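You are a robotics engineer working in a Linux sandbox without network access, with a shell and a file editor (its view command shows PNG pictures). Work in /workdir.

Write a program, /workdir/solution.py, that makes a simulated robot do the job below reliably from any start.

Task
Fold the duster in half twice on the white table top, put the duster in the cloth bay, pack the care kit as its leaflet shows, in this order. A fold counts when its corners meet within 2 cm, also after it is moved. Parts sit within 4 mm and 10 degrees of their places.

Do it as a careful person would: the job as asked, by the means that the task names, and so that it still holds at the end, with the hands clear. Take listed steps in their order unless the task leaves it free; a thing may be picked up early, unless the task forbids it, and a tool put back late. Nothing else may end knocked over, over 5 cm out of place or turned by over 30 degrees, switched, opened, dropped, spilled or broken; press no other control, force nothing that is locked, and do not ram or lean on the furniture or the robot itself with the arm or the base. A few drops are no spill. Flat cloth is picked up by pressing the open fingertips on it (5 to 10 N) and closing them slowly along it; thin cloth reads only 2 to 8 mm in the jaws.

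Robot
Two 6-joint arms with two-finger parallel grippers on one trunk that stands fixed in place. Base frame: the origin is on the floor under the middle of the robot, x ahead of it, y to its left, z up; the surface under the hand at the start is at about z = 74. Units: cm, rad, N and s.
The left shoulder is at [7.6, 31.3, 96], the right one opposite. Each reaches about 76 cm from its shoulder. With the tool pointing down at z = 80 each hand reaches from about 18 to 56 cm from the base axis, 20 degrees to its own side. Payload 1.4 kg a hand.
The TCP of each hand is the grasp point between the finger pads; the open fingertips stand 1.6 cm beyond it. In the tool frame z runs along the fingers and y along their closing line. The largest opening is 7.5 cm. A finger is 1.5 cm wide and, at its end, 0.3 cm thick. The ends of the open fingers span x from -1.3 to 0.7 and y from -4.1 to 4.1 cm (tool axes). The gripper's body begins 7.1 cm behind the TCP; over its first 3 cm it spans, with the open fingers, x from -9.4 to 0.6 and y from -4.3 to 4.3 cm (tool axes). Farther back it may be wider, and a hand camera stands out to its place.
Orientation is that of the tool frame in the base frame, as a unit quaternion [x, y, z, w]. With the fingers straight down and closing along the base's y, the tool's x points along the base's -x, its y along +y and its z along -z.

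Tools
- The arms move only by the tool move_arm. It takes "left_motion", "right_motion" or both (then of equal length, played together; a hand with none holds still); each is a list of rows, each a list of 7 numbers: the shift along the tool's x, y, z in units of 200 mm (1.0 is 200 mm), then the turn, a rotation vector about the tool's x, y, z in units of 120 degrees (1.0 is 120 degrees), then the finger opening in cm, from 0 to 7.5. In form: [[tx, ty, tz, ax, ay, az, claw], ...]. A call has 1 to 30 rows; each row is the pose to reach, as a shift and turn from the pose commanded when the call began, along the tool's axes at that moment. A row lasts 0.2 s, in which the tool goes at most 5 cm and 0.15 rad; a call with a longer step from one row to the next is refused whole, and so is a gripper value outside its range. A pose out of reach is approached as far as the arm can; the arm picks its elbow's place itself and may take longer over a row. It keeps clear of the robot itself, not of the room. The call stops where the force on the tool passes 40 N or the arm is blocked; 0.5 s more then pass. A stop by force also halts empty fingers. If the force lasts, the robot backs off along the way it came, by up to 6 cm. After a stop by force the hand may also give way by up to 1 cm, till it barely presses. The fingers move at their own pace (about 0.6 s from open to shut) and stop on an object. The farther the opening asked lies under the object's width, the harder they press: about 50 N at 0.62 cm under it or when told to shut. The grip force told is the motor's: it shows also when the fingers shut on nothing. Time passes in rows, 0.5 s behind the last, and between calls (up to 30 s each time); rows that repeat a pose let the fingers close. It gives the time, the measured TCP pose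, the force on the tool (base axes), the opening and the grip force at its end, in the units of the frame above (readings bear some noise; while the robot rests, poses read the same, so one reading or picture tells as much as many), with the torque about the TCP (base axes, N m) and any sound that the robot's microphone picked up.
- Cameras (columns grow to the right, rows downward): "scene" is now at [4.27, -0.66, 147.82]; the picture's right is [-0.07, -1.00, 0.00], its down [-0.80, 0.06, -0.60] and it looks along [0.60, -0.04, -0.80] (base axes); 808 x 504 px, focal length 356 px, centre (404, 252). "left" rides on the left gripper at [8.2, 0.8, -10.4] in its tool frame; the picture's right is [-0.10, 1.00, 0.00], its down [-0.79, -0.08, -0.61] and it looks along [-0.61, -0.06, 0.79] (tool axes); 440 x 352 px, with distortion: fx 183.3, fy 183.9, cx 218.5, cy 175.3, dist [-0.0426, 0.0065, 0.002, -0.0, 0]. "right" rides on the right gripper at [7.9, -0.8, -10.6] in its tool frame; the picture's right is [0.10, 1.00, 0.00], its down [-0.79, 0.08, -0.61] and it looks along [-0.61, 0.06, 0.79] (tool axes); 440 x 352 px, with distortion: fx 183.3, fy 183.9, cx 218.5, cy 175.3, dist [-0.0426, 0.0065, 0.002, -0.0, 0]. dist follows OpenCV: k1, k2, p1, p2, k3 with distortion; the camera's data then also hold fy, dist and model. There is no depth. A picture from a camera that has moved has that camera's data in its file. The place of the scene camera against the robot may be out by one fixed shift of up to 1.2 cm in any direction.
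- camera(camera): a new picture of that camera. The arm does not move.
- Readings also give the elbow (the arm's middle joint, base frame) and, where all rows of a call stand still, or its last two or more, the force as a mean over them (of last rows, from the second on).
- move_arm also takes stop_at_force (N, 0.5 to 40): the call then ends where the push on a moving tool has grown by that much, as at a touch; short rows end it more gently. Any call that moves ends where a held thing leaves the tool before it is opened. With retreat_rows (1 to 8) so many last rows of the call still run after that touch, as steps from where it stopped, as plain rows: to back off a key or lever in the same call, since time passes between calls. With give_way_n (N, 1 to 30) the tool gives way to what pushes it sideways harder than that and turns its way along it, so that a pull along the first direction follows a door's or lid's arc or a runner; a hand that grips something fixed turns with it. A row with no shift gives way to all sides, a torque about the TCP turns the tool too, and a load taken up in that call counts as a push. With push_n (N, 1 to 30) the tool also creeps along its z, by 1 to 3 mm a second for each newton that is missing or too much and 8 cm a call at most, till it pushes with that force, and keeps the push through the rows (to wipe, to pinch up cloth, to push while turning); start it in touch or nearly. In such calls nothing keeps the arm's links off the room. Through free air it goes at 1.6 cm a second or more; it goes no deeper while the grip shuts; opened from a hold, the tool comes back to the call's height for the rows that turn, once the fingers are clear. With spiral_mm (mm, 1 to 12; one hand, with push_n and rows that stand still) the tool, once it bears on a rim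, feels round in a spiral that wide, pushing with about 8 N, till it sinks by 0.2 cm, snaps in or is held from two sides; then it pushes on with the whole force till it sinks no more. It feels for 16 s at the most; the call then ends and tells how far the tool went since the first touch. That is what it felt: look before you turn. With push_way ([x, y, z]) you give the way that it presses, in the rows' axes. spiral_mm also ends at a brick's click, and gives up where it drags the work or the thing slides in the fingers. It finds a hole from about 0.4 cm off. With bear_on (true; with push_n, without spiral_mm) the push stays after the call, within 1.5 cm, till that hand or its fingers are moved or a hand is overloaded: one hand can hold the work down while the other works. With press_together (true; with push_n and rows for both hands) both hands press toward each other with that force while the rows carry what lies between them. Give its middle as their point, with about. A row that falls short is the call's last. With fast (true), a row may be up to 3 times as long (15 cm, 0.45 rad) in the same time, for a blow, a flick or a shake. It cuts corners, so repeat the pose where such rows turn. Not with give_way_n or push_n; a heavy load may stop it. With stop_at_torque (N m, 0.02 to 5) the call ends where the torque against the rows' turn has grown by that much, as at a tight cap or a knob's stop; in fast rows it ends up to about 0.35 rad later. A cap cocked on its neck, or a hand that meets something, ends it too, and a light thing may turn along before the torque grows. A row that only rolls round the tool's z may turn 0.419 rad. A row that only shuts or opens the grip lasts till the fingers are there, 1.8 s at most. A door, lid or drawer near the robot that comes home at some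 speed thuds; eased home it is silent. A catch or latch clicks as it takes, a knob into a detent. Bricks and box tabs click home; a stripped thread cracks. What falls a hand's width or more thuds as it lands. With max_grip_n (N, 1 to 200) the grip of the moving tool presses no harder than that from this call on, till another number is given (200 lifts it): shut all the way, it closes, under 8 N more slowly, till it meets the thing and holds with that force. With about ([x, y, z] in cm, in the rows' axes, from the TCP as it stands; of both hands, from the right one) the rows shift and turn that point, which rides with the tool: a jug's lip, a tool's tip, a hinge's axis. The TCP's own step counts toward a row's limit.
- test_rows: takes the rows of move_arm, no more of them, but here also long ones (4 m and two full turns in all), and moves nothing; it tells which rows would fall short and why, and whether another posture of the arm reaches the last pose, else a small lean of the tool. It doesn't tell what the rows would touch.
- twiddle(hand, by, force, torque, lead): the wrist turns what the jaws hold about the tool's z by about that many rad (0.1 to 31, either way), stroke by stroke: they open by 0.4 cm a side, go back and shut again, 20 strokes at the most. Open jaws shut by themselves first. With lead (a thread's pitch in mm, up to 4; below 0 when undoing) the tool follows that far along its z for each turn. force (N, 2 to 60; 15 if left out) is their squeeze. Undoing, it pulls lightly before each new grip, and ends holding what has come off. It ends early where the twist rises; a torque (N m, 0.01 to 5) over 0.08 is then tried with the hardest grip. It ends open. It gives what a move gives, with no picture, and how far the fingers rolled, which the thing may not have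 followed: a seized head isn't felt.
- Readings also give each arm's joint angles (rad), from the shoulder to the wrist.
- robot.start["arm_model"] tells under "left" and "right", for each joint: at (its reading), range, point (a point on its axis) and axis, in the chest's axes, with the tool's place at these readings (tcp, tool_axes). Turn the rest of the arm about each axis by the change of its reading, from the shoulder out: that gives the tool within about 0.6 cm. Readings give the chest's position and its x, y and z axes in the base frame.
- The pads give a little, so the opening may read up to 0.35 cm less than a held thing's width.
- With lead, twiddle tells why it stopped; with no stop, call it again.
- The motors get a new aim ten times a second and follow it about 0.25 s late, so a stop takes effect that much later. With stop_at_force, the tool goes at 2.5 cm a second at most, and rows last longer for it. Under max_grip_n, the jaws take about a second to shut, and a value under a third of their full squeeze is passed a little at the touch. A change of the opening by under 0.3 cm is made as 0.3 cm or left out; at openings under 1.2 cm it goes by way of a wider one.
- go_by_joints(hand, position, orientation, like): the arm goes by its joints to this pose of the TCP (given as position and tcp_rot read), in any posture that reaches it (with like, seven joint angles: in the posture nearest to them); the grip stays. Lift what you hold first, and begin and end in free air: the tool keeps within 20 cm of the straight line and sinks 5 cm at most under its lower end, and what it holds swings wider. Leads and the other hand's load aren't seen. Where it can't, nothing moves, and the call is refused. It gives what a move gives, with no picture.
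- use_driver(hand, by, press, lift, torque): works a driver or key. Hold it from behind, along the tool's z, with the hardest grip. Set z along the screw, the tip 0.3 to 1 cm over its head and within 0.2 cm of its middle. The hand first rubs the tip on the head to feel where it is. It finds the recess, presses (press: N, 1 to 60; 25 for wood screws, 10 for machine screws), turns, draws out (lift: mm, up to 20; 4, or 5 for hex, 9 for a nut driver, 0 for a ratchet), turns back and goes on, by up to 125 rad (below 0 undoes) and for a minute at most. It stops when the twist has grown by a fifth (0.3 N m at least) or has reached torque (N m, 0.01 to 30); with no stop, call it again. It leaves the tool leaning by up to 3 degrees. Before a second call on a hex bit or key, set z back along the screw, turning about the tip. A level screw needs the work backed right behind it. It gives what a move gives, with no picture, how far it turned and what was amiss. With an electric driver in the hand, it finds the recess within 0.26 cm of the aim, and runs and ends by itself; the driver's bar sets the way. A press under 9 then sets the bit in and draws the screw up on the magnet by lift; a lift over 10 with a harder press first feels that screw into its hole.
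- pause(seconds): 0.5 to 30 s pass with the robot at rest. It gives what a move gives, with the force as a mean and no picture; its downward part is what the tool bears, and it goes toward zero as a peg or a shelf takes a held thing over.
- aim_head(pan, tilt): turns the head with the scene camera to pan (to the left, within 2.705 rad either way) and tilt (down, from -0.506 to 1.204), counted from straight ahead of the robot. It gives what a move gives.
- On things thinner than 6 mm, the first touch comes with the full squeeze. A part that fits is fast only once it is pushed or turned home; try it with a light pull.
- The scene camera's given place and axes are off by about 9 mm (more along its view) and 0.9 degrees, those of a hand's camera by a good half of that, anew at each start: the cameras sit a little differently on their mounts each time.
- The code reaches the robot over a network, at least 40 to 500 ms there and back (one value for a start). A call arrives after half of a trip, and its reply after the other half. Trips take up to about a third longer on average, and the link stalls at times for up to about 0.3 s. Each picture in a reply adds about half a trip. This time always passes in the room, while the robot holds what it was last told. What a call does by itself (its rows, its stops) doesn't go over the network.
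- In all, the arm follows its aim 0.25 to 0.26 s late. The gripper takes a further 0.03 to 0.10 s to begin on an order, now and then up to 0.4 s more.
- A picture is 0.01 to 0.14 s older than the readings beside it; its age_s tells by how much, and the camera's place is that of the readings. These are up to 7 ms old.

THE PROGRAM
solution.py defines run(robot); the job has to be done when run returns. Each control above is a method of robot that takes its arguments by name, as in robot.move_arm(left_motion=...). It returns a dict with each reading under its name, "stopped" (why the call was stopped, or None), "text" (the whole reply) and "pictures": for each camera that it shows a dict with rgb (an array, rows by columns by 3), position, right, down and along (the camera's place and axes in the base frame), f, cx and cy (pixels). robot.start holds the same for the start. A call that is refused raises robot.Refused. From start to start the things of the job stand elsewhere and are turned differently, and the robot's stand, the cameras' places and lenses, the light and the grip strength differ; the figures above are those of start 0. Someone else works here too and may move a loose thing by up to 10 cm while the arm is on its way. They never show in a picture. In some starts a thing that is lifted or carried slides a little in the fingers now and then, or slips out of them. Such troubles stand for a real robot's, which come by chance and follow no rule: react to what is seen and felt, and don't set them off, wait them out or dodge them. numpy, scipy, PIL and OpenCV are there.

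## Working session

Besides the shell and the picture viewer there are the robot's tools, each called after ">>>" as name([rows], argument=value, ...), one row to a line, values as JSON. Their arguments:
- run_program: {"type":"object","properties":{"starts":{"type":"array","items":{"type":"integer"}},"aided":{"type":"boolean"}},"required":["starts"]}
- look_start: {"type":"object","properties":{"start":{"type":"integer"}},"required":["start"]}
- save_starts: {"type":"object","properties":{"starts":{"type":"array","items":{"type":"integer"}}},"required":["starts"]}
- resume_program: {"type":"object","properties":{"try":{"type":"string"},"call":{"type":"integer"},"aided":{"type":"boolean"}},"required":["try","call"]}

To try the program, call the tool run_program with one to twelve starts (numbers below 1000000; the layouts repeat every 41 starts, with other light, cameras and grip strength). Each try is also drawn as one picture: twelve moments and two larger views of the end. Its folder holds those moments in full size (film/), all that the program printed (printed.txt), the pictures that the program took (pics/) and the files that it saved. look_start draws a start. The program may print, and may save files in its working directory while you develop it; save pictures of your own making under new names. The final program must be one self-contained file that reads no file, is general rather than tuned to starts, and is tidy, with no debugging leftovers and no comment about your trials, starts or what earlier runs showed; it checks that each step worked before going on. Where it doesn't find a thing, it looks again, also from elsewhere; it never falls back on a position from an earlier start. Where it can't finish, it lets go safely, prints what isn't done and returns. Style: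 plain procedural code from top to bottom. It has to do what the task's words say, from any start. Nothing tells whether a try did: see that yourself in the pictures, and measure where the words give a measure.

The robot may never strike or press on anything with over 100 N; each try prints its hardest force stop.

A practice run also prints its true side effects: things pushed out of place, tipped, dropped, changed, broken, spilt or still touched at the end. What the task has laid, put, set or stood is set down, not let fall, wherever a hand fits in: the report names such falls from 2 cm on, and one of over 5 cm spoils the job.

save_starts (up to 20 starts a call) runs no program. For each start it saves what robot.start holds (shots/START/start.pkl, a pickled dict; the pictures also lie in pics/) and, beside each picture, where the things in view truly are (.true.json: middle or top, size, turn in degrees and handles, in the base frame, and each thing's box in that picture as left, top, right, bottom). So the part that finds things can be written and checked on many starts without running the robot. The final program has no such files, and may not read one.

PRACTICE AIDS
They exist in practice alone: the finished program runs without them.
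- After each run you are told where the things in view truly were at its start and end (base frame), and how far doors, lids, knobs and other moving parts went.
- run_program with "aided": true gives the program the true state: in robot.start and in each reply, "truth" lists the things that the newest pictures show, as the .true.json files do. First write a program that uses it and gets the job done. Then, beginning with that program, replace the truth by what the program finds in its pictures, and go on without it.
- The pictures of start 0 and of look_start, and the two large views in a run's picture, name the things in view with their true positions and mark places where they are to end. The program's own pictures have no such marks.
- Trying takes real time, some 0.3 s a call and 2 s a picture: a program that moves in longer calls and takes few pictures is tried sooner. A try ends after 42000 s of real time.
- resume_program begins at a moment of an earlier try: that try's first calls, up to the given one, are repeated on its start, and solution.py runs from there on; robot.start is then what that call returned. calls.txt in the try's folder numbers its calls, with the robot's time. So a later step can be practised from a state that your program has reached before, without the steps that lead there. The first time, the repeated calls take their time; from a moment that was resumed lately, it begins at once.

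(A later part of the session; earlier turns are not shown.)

```bash
cd /workdir/dev; sed -n 1,480p d_parts.py
```

```text
# ---------------------------------------------------------------- what stands where

SEEN = 0.3


def find_table(view):
    """The middle of the table top: its outline is tried round about the caddy and the duster."""
    spots = grid(S["caddy"][0][:2] + [0, 18], S["caddy"][0][:2] + [26, 46], 0.5)
    return best_pose(TABLE, [view], spots, TABLE_Z, [np.eye(3)])[1][0][:2]


def block(low, high):
    """An obstacle (pose, half sizes, is round) that is square to the base frame."""
    low, high = np.array(low, float), np.array(high, float)
    return ((low + high) / 2, np.eye(3)), (high - low) / 2, False


def obstacles(without=()):
    """Everything that a hand has to keep off, by name."""
    x, y = S["table"]
    things = {name: (pose, PARTS[name]["size"] / 2, PARTS[name]["round"]) for name, pose in S["parts"].items()}
    things["caddy"] = (raised(S["caddy"], 1.55), np.append(CADDY_HALF, 1.55), False)
    things["bay"] = (chain(S["caddy"], (np.array([BAY_X, 0, 2.0]), np.eye(3))), np.array([11.0, 11.0, 2.0]), False)
    things["plate"] = block((-20, -PLATE[1], 78), PLATE - [0.5, 0, 0.5])
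    things["leaflet"] = block((x + 8, y - 54, 70), (x + 34, y + 1, 101))
    things["next table"] = block((0, y + 61, 70), (x + 40, y + 120, 78))
    if S["duster"] is not None:
        things["duster"] = S["duster"]
    return {name: thing for name, thing in things.items() if name not in without}


def distances(points, thing):
    (p, R), half, is_round = thing
    q = (points - p) @ R
    over = np.abs(q) - half
    if is_round:
        over = np.stack([np.hypot(q[..., 0], q[..., 1]) - half[0], over[..., 2]], -1)
    return np.linalg.norm(np.maximum(over, 0), axis=-1) + np.minimum(over.max(-1), 0)


def clearance(points, things):
    return min(float(distances(points, thing).min()) for thing in things.values())


def hand_points(opening):
    """Points on the fingers, the gripper's body and its camera, in tool axes."""
    body = [[-4.4 + 5 * math.cos(a), 5 * math.sin(a), z] for a in np.arange(10) * math.pi / 5
            for z in (-7.1, -10.0, -14.0, -18.0)]
    rail = [[x, y, -7.1] for x in (0.6, -2.0, -4.5, -7.0) for y in np.linspace(-7, 7, 7)]
    camera = [[8.6 + x, y, -11.4 + z] for x in (-1.7, 1.7) for y in (-2.2, 0, 2.2) for z in (-1.7, 1.7)]
    return np.vstack([finger_points(opening, 1), finger_points(opening, -1), body, rail, camera, [[4.0, 0, -11.0]]])


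def placed(points, pose):
    return pose[0] + points @ pose[1].T


def table_spots(step, border):
    x, y = S["table"]
    return grid((max(x - 34 + border, 17), y - 59 + border), (x + 34 - border, y + 59 - border), step)


def is_upright(pose):
    return pose[1][2, 2] > 0.95


def search_part(name, views, near=None, stands=False):
    """Looks for the part in these pictures wherever nothing else is known to be. Gives its support and pose."""
    spots = table_spots(0.5, 1.5)
    if near is not None:
        spots = spots[np.linalg.norm(spots - near[:2], axis=1) < 6]
    places = np.column_stack([spots, np.full(len(spots), TABLE_Z + 1)])
    things = obstacles((name, "duster", "plate", "caddy", "bay"))
    free = np.min([distances(places, thing) - 2 * (key == "leaflet") for key, thing in things.items()], 0) > 0.3
    x, y, _ = ((places - S["caddy"][0]) @ S["caddy"][1]).T
    on_caddy = (np.abs(x) < CADDY_HALF[0]) & (np.abs(y) < CADDY_HALF[1])
    levels = [(TABLE_Z, ~on_caddy)]
    if not stands:
        levels += [(TABLE_Z + FOAM_Z, on_caddy & (x < BAY_X - BAY_HALF)), (TABLE_Z + 0.9, on_caddy & (x > BAY_X - BAY_HALF))]
    found = [(0.0, None)]
    for level, there in levels:
        for fallen in (False,) if stands else (False, True):
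            if (free & there).any():
                score, pose = find_part(name, views, spots[free & there], level, fallen)
                found.append((score - 0.04 * fallen - 0.1 * (level > TABLE_Z), pose))
    print("search", name, len(views), *["%.2f %s" % (a, b[0].round(1)) for a, b in found if b and a > 0.2], S["truth"].get(TN[name], {}).get("centre"))  # DEV
    return max(found, key=lambda pair: pair[0])


def overviews(spot, hand=None):
    """Two pictures of the spot by a hand's camera, from well above everything and from either side."""
    hand, views = hand or ("left" if spot[1] > -5 else "right"), []
    park(other_hand(hand))
    for side in (-0.4, 0.4):
        reach = np.clip(norm(spot[:2] - BASE[hand][:2]) - 4, 24, 42)
        p = at(BASE[hand][:2] + reach * heading(bearing(hand, spot) - side / 2), 93.0)
        p[0] = max(p[0], 27.0)
        here = S["aim"][hand]
        travel({hand: [with_room(hand, raised(here, max(0.0, 93 - here[0][2]))),
                       (p, tool(bearing(hand, spot) + side, 0.1 if reach > 30 else -0.1))]})
        views.append(look(hand))
    return views


def locate(name):
    """Finds a part that is not where it was thought to be: from the head, then from close by with a hand's camera."""
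    last = S["parts"].pop(name, None)
    park("left", "right")
    views = [look("scene")]
    middle = at(S["table"] + [-10, 25], TABLE_Z)
    spots = [None, S.pop("lost at", middle if last is None else last[0]), middle, middle - [0, 35, 0],
             middle + [-14, 12, 0], S["caddy"][0], middle + [22, 10, 0]]
    for spot in spots:
        if spot is not None:
            views += overviews(spot)
        score, pose = search_part(name, views)
        if score > 0.25:
            close = overviews(pose[0])
            score, pose = search_part(name, views[:1] + close, pose[0])
            if score > 0.42:
                S["parts"][name] = pose
                return
            views += close
    raise Failed(f"the part '{name}' is not to be found")


def check_parts():
    """Looks whether the loose parts still stand where they were, and finds those again that have been moved."""
    view = look("scene")
    for name, (p, R) in list(S["parts"].items()):
        places = np.column_stack([grid(p[:2] - 1.2, p[:2] + 1.2, 0.3), np.full(81, p[2])])
        score = float(support(PARTS[name], [view], places, R).max())
        before, at_the_time = S["shown"].get(name, (0.0, p))
        S["shown"][name] = (score, p)
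        if name not in S["packed"] and score < 0.4 * before and norm(p - at_the_time) < 0.5:
            print("moved?", name, score, before)  # DEV
            del S["shown"][name]
            locate(name)


# ---------------------------------------------------------------- planning a part's move

# The light wax sticks are carried with the fingers told to close by only this much more.
GENTLY = 0.25
GRIP_HEIGHT = {"pot": 5.2, "tin": 4.65, "bottle": 6.2, "cork": 6.0, **{stick: 5.7 for stick in STICKS}}


def grasp_of(name, pitch, crosswise):
    """The tool's pose in the part's frame, and how wide the part is between the fingers.
    At full stretch only the fingertips take it."""
    size, R = PARTS[name]["size"], tool(math.pi / 2 * crosswise, pitch)
    short = 0.22 * size[crosswise] * (pitch > 1.0)
    pad = at(-short * heading(math.pi / 2 * crosswise), GRIP_HEIGHT[name] - 1.0 - size[2] / 2)
    return (pad - R @ [-0.3, 0, 1.0], R), size[1 - crosswise]


def variants(name, pose):
    """The poses in which the part looks the same."""
    count = 24 if PARTS[name]["round"] else 2 if name == "cork" else 4
    ends = [pose] if PARTS[name]["round"] or is_upright(pose) else [pose, (pose[0], pose[1] @ rot([math.pi, 0, 0]))]
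    return [turned(end, 2 * math.pi * k / count) for end in ends for k in range(count)]


def tool_on(pose, grasp):
    """The tool's pose for this grasp of a part at pose, with the fingertips kept off the table."""
    held_at = chain(pose, grasp)
    return raised(held_at, max(0.0, TABLE_Z + 0.35 - placed(finger_points(2, 1), held_at)[:, 2].min()))


def behind_plate(held_at, point):
    """Whether the robot's plate hides the point from the camera of a hand at this pose."""
    eye = placed(np.array([8.0, 0, -10.5]), held_at)
    x, y, _ = eye + (point - eye) * (eye[2] - PLATE[2]) / (eye[2] - point[2])
    return eye[2] > PLATE[2] and x < PLATE[0] + 1.2 and abs(y) < PLATE[1]


def easiest(hand, options, grasp, opening, things, limit=math.inf):
    """Of (cost, part's pose) options the cheapest at which the hand can hold the part, clear of everything."""
    ranked = []
    for cost, pose in options:
        held_at = tool_on(pose, grasp)
        q = motor_joints(hand, *held_at)
        spare = min((q - LOW).min(), (HIGH - q).min())
        if spare > 0.04 and abs(held_at[1][2, 1]) < 0.15:
            ranked.append((cost + 0.25 * abs(q[5]) + 0.3 * abs(q[4]) + 2 * max(0.0, 0.3 - spare), pose, held_at))
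    best, points = None, hand_points(opening)
    for cost, pose, held_at in sorted(ranked, key=lambda entry: entry[0]):
        if cost >= limit:
            break
        cloud = placed(points, held_at)
        room = min(clearance(cloud, things), cloud[:, 2].min() - TABLE_Z + 0.5)
        cost += 0.8 * max(0.0, 1.5 - room)
        cost += 0.4 * behind_plate(held_at, pose[0] - 2 * UP)
        if room > 0.3 and cost < limit and has_room(hand, held_at):
            best, limit = (cost, pose), cost
    return best


def plan_move(hand, name, goals, pitches, without=()):
    """The best way for a hand to take the part and set it at one of the (cost, pose) goals, or None."""
    things, best = obstacles((name, "duster", *without)), None
    starts = [(0.0, pose) for pose in variants(name, S["parts"][name])]
    if PARTS[name]["round"] and is_upright(starts[0][1]):
        starts.append((0.0, (starts[0][1][0], rot([0, 0, bearing(hand, starts[0][1][0])]))))
    for pitch in sorted(np.radians(pitches), key=abs):
        for crosswise in (0, 1) if name == "cork" else (0,):
            grasp, width = grasp_of(name, pitch, crosswise)
            limit = (best["cost"] if best else math.inf) - abs(pitch)
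            start = easiest(hand, starts, grasp, min(width + 2.0, OPEN), things, limit)
            goal = start and easiest(hand, goals, grasp, width + 0.8, things, limit - start[0])
            if goal:
                best = {"hand": hand, "name": name, "cost": abs(pitch) + start[0] + goal[0], "grasp": grasp,
                        "width": width, "start": start[1], "goal": goal[1], "pitch": pitch}
    return best


def standing_places(name, hand, wanted, allowed):
    """(cost, pose) for standing the part on free table at one of the allowed spots, cheaper near wanted."""
    spots = table_spots(1.5, 5.5)
    spots = spots[allowed(spots) & (spots[:, 0] > 27) & (np.linalg.norm(spots - BASE[hand][:2], axis=1) < 56)]
    places = np.column_stack([spots, np.full(len(spots), TABLE_Z + 2)])
    room = np.min([distances(places, thing) for thing in obstacles((name,)).values()], 0) - PARTS[name]["size"][0] / 2
    costs = np.where(room > 2.0, 0.06 * np.linalg.norm(spots - wanted, axis=1) + 0.3 * np.maximum(0, 6 - room), np.inf)
    order = [i for i in np.argsort(costs) if np.isfinite(costs[i])]
    z = TABLE_Z + PARTS[name]["size"][2] / 2
    return [(costs[i], (at(spots[i], z), rot([0, 0, bearing(hand, spots[i]) + turn])))
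            for i in order[:16] + order[16::len(order) // 25 + 1] for turn in (0, 0.75, -0.75, math.pi / 2, -math.pi / 2)]


def lying_places(name, hand):
    """(cost, pose) for laying a fallen part down with its top towards the hand's column, ready to be stood up."""
    p, R = S["parts"][name]
    places = standing_places(name, hand, np.array([36.0, 6 * SIDE[hand]]), lambda spots: spots[:, 0] > 30)[:80:5]
    return [(cost, pose) for cost, (spot, _) in places for pose in variants(
        name, (at(spot, p[2]), rot([0, 0, bearing(hand, spot) + math.pi - angle_of(R[:, 2])]) @ R))]


# ---------------------------------------------------------------- moving a part

def way_over(hand, goal, load=None):
    """The hand's way to goal: empty over the top of everything, with a load (its points) as low as is safe."""
    points, things = hand_points(S["grip"][hand]), obstacles()
    points = points if load is None else np.vstack([points, load])
    ends = (S["aim"][hand], goal)
    for level in np.arange(TABLE_Z + (13 if load is None else 2.5), TABLE_Z + 15, 1.5):
        way = [raised(pose, max(0.0, level - placed(points, pose)[:, 2].min())) for pose in ends]
        way[1:1] = [(at([30, pose[0][1]], pose[0][2]), pose[1]) for pose in way
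                    if pose[0][0] < 29 and abs(pose[0][1]) < 48 and norm(goal[0][:2] - ends[0][0][:2]) > 6]
        frames = frames_along({hand: way}, 2.0)[len(frames_along({hand: way[:1]}, 2.0)):]
        if all(clearance(placed(points, frame[hand][:2]), things) > 1.4 for frame in frames):
            break
    return [raised(ends[0], 1.0), with_room(hand, way[0]), *way[1:-1], with_room(hand, way[-1]), goal]


def go_over(hand, goal, load=None):
    return travel({hand: way_over(hand, goal, load)})


def settle(hand, goal, step=2.0):
    """Moves to goal and takes up once what the soft joints leave between the command and the pose."""
    whole = straight(hand, *goal, step=step)
    behind = goal[0] - S["pose"][hand][0]
    if whole and 0.12 < norm(behind) < 1.0:
        whole = straight(hand, goal[0] + behind, goal[1])
    return whole


def closer_look(name, view, pose, radius):
    """The part's pose in a hand's picture if it still rests the same way near pose, or is hidden there; else None."""
    shape = PARTS[name]
    if behind_plate(view["tool"], pose[0]):
        return pose
    turns = [0.0] if shape["round"] and is_upright(pose) else np.arange(-0.3, 0.31, 0.15)
    spots, turns = grid(pose[0][:2] - radius, pose[0][:2] + radius, 0.2), [rot([0, 0, turn]) @ pose[1] for turn in turns]
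    score, found = best_pose(shape, [unhidden(view, name, pose[0])], spots, pose[0][2], turns, shaded=True)
    keep(view, name + "_look", shapes=[(shape, found)] if found else [])  # DEV
    print("look", name, "%.2f" % score, found and found[0] - pose[0], S["truth"].get(TN[name], {}).get("centre"))  # DEV
    return found if score > SEEN else pose if score > 0.15 and radius < 1 else None


def take(plan):
    """Grips the part as planned. Gives its pose in the tool's frame, or None if it was not there or not gripped."""
    hand, name, grasp, pose = plan["hand"], plan["name"], plan["grasp"], plan["start"]
    S["grip"][hand] = min(plan["width"] + 2.0, OPEN)
    top = placed(PARTS[name]["edges"][0], pose)[:, 2].max()
    above = top + 1.0 - placed(finger_points(2, 1), tool_on(pose, grasp))[:, 2].min()
    if not go_over(hand, raised(tool_on(pose, grasp), above)):
        return None
    for radius, height in ((1.6, above), (0.6, 0.0)):
        seen = closer_look(name, look(hand), pose, radius)
        if seen is None:
            straight(hand, *raised(S["aim"][hand], above - height))
            return None
        pose = S["parts"][name] = seen
        goal = tool_on(pose, grasp)
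        if height and norm(goal[0][:2] - S["pose"][hand][0][:2]) > 0.3:
            straight(hand, *raised(goal, height))
        if (height or norm(goal[0] - S["pose"][hand][0]) > 0.15) and not settle(hand, goal):
            straight(hand, *raised(S["aim"][hand], above))
            return None
    set_grip([hand], [plan["width"] + 0.8, plan["width"] + 0.3, 0.0, 0.0])
    st(hand, "gripped")  # DEV
    if not holds(plan):
        let_go_of(plan)
        return None
    if name in STICKS:
        S["grip"][hand] = gap(hand) - GENTLY
    view = look(hand)
    return in_hand(plan, view, centred(name, chain(inverse(view["tool"]), pose)))


def centred(name, held):
    """The part's pose in the tool's frame once the pads have centred and squared it."""
    p, R = held
    closing = R[1] * [1, 1, 0] if PARTS[name]["round"] else np.round(R[1])
    return p * [1, 0, 1], rot(np.cross(R @ unit(closing), [0, 1, 0])) @ R


def holds(plan):
    return abs(gap(plan["hand"]) - plan["width"]) < 0.7


def let_go_of(plan, by=1.6):
    """Opens the fingers and lifts them clear of the part."""
    hand = plan["hand"]
    set_grip([hand], [min(plan["width"] + extra, OPEN) for extra in (0.3, by, by)])
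    travel({hand: [raised(S["aim"][hand], 4.0 if plan["name"] != "bottle" else 8.0)]}, step=2.0)


def in_hand(plan, view, held):
    """The part's pose in the tool's frame as this picture shows it; it can slide or swing between the pads."""
    shape, down = PARTS[plan["name"]], -view["tool"][1][2] * [1, 0, 1]
    views = [dict(unhidden(view, plan["name"], placed(held[0], view["tool"])), pose=S["fix"][plan["hand"]]["mount"])]
    slides = np.array([down * slide + [x, 0, 0] for x, slide in grid((-0.15, 0.0), (0.15, 1.8), 0.15)])
    best = (float(support(shape, views, held[0][None], held[1], shaded=True)[0]) + 0.08, held)
    for swing in (0.0, -0.06, 0.06, -0.13, 0.13, -0.22, 0.22):
        p, R = chain((TIP / 2, rot([0, swing, 0])), (held[0] - TIP / 2, held[1]))
        scores = support(shape, views, p + slides, R, shaded=True) - 0.1 * np.linalg.norm(slides, axis=1)
        p, R = fit_pose(shape, views, (p + slides[scores.argmax()], R), [0.06, 0.02, 0.1, 0, 0.02, 0.005], (2, 1.5))
        score = support(shape, views, p[None], R, shaded=True)[0] - 0.12 * norm(p - held[0]) - 0.6 * abs(swing)
        best = max(best, (float(score), (p, R)), key=lambda pair: pair[0])
    print("in hand", "%.2f" % best[0], held[0], best[1][0] - held[0], np.degrees(rotvec(best[1][1] @ held[1].T)))  # DEV
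    return best[1]


def carry(plan, held, goal):
    """Carries the part till it is at the pose goal. Tells whether it is still in the hand."""
    hand, name = plan["hand"], plan["name"]
    S["parts"].pop(name, None)
    load = placed(PARTS[name]["edges"][0][::4], held)
    for _ in range(2):
        if go_over(hand, chain(goal, inverse(held)), load) and holds(plan):
            return True
        if not holds(plan):
            break
    S["lost at"] = S["pose"][hand][0]
    return False


def stand(plan, held):
    """Carries the part to its goal on the table and sets it down."""
    hand, name, goal = plan["hand"], plan["name"], plan["goal"]
    if not carry(plan, held, raised(goal, 2.0)):
        return False
    held = in_hand(plan, look(hand), held)
    travel({hand: [chain(raised(goal, height), inverse(held)) for height in (1.0, 0.4, 0.0, -0.3)]}, step=1.0)
    st(hand, "stood")  # DEV
    if chain(S["pose"][hand], held)[0][2] > goal[0][2] + 1.8:
        return False
    S["parts"][name] = (at(chain(S["pose"][hand], held)[0], goal[0][2]), goal[1])
    let_go_of(plan)
    return True


def shift_part(hand, name, wanted, allowed, may_lie=False):
    """Stands the part elsewhere, first moving a part that is in the way or turning it as it lies. Tells whether there
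    was a way to try."""
    pitches = (-45, -30, -15, 0, 10, 20, 30, 40, 48, 53, 57, 58.5, 63)
    goals = standing_places(name, hand, wanted, allowed)
    plan = plan_move(hand, name, goals, pitches)
    loose = [other for other in S["parts"] if other != name and other not in S["packed"]]
    unhindered = plan or plan_move(hand, name, goals, pitches, loose)
    if plan is None and unhindered:
        cloud, spot = placed(hand_points(OPEN), tool_on(unhindered["start"], unhindered["grasp"])), S["parts"][name][0]
        for other in sorted(loose, key=lambda other: distances(cloud, obstacles()[other]).min())[:3]:
            goals = standing_places(other, hand, S["table"] + [-15, 48], lambda spots: (
                np.linalg.norm(spots[:, None] - cloud[::8, :2], axis=2).min(1) > 8) & (spots[:, 1] > spot[1]))
            plan = plan or plan_move(hand, other, goals, pitches)
    if plan is None and may_lie and not is_upright(S["parts"][name]):
        plan = plan_move(hand, name, lying_places(name, hand), (-60, -75, -90, -105, -120))
    if plan is None:
        return False
    if hand == "left" and S["aim"]["right"][0][1] > -25 or hand == "right" and S["aim"]["left"][0][1] < 45:
        park(other_hand(hand))
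    print("shift", hand, plan["name"], "pitch %.0f cost %.2f" % (np.degrees(plan["pitch"]), plan["cost"]), plan["start"][0], plan["goal"][0])  # DEV
    held = take(plan)
    if held is None or not stand(plan, held):
        put_back(plan, held) if held is not None and holds(plan) else locate(plan["name"])
    return True


# ---------------------------------------------------------------- packing

POCKET_PITCHES = (0, 5, 10, 15, 20, -8, -15)
LAST_BIT = 1.05


def pocket_pose(name):
    x, y = ROUND_POCKETS[name][:2] if name in ROUND_POCKETS else (FRONT_ROW_X, S["stick pockets"].get(name, 0.0))
    seat = np.array([x, y, FLOOR_Z + PARTS[name]["size"][2] / 2])
    return chain(S["caddy"], (seat, rot([0, 0, math.pi / 2])))


def pocket_goals(name):
    """The part's poses in its pocket; for want of room it may be let go to slide down the last bit by itself."""
    return [(0.5 * short, raised(pose, short)) for pose in variants(name, pocket_pose(name))
            for short in ((0.0, LAST_BIT) if name in STICKS else (0.0,))]


def pockets_in_reach(shift):
    """Whether, with the caddy shifted so, the right hand could set each part in next to the earlier ones."""
    actual = {key: S[key] for key in ("caddy", "parts")}
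    S.update(caddy=(S["caddy"][0] + at(shift, 0), S["caddy"][1]), parts={})
    for name in PARTS:
        grasps = (grasp_of(name, pitch, crosswise) for pitch in np.radians(POCKET_PITCHES)
                  for crosswise in ((0, 1) if name == "cork" else (0,)))
        if not any(easiest("right", pocket_goals(name), grasp, width + 0.8, obstacles()) for grasp, width in grasps):
            print("pocket out of reach", name, shift)  # DEV
            break
        S["parts"][name] = pocket_pose(name)
    all_in = len(S["parts"]) == len(PARTS)
    S.update(actual)
    return all_in


def locate_caddy():
    """Finds the caddy anew; the packed parts have gone along with it."""
    park("right")
    views = [look("scene")]
    score, pose = find_caddy(views)
    if score < SEEN or norm(pose[0] - S["caddy"][0]) > 0.5:
        spot = (S["caddy"] if score < SEEN else pose)[0]
        score, pose = find_caddy(views + overviews(spot, "right"))
        if score < SEEN:
            raise Failed("the caddy is not to be found")
        S["caddy"] = pose
        S["parts"].update({name: pocket_pose(name) for name in S["packed"]})
    print("caddy", score, pose[0], np.degrees(rotvec(pose[1])[2]), S["truth"].get("care kit caddy", {}).get("centre"))  # DEV


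def push_caddy(wall, towards, yaw, pitch, distance):
    """Pushes on a point of the caddy's wall with both open fingertips; wall, towards and yaw are in its frame."""
    R, way = S["caddy"][1] @ tool(yaw, pitch), S["caddy"][1] @ at(heading(towards), 0)
    fingers = finger_points(OPEN, 1)[:16] @ R.T
    touch = placed(at(wall, 1.4), S["caddy"]) - way * (fingers @ way).max() - UP * fingers[:, 2].min()
    S["grip"]["right"] = OPEN
    if go_over("right", (touch - 1.2 * way + UP * 4, R)):
        straight("right", touch - 1.2 * way, step=1.5)
        straight("right", touch + way * distance, step=0.6)
        behind = float((S["aim"]["right"][0] - S["pose"]["right"][0]) @ way)
        straight("right", touch + way * (distance + min(behind + 0.2, 2.2)), step=0.4, rest=1)
        st("right", "pushed")  # DEV
        straight("right", S["pose"]["right"][0] - 1.3 * way, step=1.0)
    locate_caddy()


def slide_caddy_sideways(y):
    for _ in range(3):
        by = y - S["caddy"][0][1]
        if abs(by) > 1.2:
            side = math.copysign(1, by)
            push_caddy((0, -side * CADDY_HALF[1]), side * math.pi / 2, -math.pi / 2, 0.0 if by > 0 else 0.6, abs(by))


def bring_pockets_in_reach():
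    """Where the front pockets lie too close to the robot, pushes the empty caddy a little way off."""
    shifts = [(0, 0), (1.5, 0), (3, 0)] + [(3, -aside) for aside in (2.5, 5, 7.5, 10, 12.5)]
    ahead, aside = next((shift for shift in shifts if pockets_in_reach(np.array(shift) - [0.7, 0])), shifts[-1])
```

```bash
cd /workdir/dev && wc -l *.py | tail -60 && cat mk.sh && cat build.py && cat l2.py
```

```text
     18 pt.py
     26 q0.py
     14 q1.py
     18 q2.py
     19 s2.py
     20 s3.py
     15 s4.py
     19 sel.py
     19 show.py
     17 st.py
     11 t10.py
     14 t11.py
     13 t12.py
      5 t13.py
     20 t14.py
     14 t15.py
     28 t16.py
     19 t17.py
     24 t18.py
     17 t19.py
     19 t2.py
     41 t20.py
     24 t21.py
     33 t22.py
     22 t23.py
     10 t24.py
     12 t25.py
     24 t26.py
      6 t27.py
     26 t28.py
      9 t29.py
     70 t3.py
     26 t30.py
     39 t4.py
     20 t5.py
     42 t6.py
     23 t7.py
     20 t8.py
     13 t9.py
      5 t_ik.py
     21 tops.py
     46 u0.py
     31 v1.py
     36 v2.py
     37 vis0.py
     12 vv.py
      8 w1.py
     11 w2.py
     22 w3.py
     15 w4.py
     22 x0.py
     32 x1.py
     83 x2.py
     10 x3.py
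     10 y1.py
     24 y2.py
     15 z3.py
      9 zoom.py
     15 zz.py
  23805 total
#!/bin/bash
cd /workdir/dev; cat a_core.py b_cal.py c_see.py d_parts.py e_cloth.py f_run.py dbg2.py dbg3.py dbg4.py "$@" > ../solution.py; python3 -m pyflakes ../solution.py 2>/dev/null | grep -v redefinition | head; python3 -c "import ast;ast.parse(open('../solution.py').read())"
"""builds the final solution.py"""
import re,ast
s=''.join(open('/workdir/dev/%s.py'%f).read() for f in 'a_core b_cal c_see d_parts e_cloth f_run'.split())
s=''.join(l for l in s.splitlines(True) if not l.rstrip().endswith('# DEV'))
s=re.sub(r'see_cloth\((tag=)?"\w*"\)','see_cloth()',s)
tree=ast.parse(s)
for n in tree.body:
    for name in [n.name] if hasattr(n,'name') else [t.id for x in getattr(n,'targets',[]) for t in ast.walk(x) if isinstance(t,ast.Name)]:
        if len(re.findall(r'\b%s\b'%name,s))<2 and name!='run': print('unused',name)
open('/workdir/solution.py','w').write(s); print(len(s.splitlines()),'lines; longest',max(map(len,s.splitlines())))

def lost():
    import traceback, sys
    print('LOST', gap('left'), gap('right'), [f.name for f in traceback.extract_tb(sys.exc_info()[2])][1:])

def each_round(outline):
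    pickle.dump((outline, tr(), gauge()), open('o%03d.pkl' % _N[0], 'wb'))
    _, angle, _, _ = rectangle_of(outline)
    if S['last']['time'] > S.setdefault('limit', S['last']['time'] + LIMIT) + 300 * (S['folds'] > 0 and not S['askew']): raise Failed('time')
    if S['folds'] == 1 and abs(angle) <= 0.2: print('TURNED', strip_err(heading(angle + math.pi / 2))); mark('turned%d' % _N[0])
    if S['folds'] == 2: mark('packet%d' % _N[0]); print('PACKET')
    if S['folds'] == 3: mark('bay%d' % _N[0]); q = in_caddy_frame(outline) - [BAY_X, 0]; print('INBAY', is_in_bay(outline), q.min(0), q.max(0))

def checked(hand, view, corners, seen, tip):
    S['far'] = corners
    if S['folds'] == 1: S.pop('layers', None)
    sample_view(view, 'chk%d%s' % (S['folds'], hand), heading(S.get('open corner', 0) - math.pi / 4))
    print('MEASURE', S['folds'], hand, seen and '%.1f %.1f' % (norm(tip - seen['tip']), norm(tip - corners[hand]['tip'])))

def oracle(meet):
    if S['folds'] == 1: print('FOLDED', strip_err(heading(0)), meet)
    print('VERDICT', S['folds'], meet, dists())
    return meet

LIMIT = 850
```

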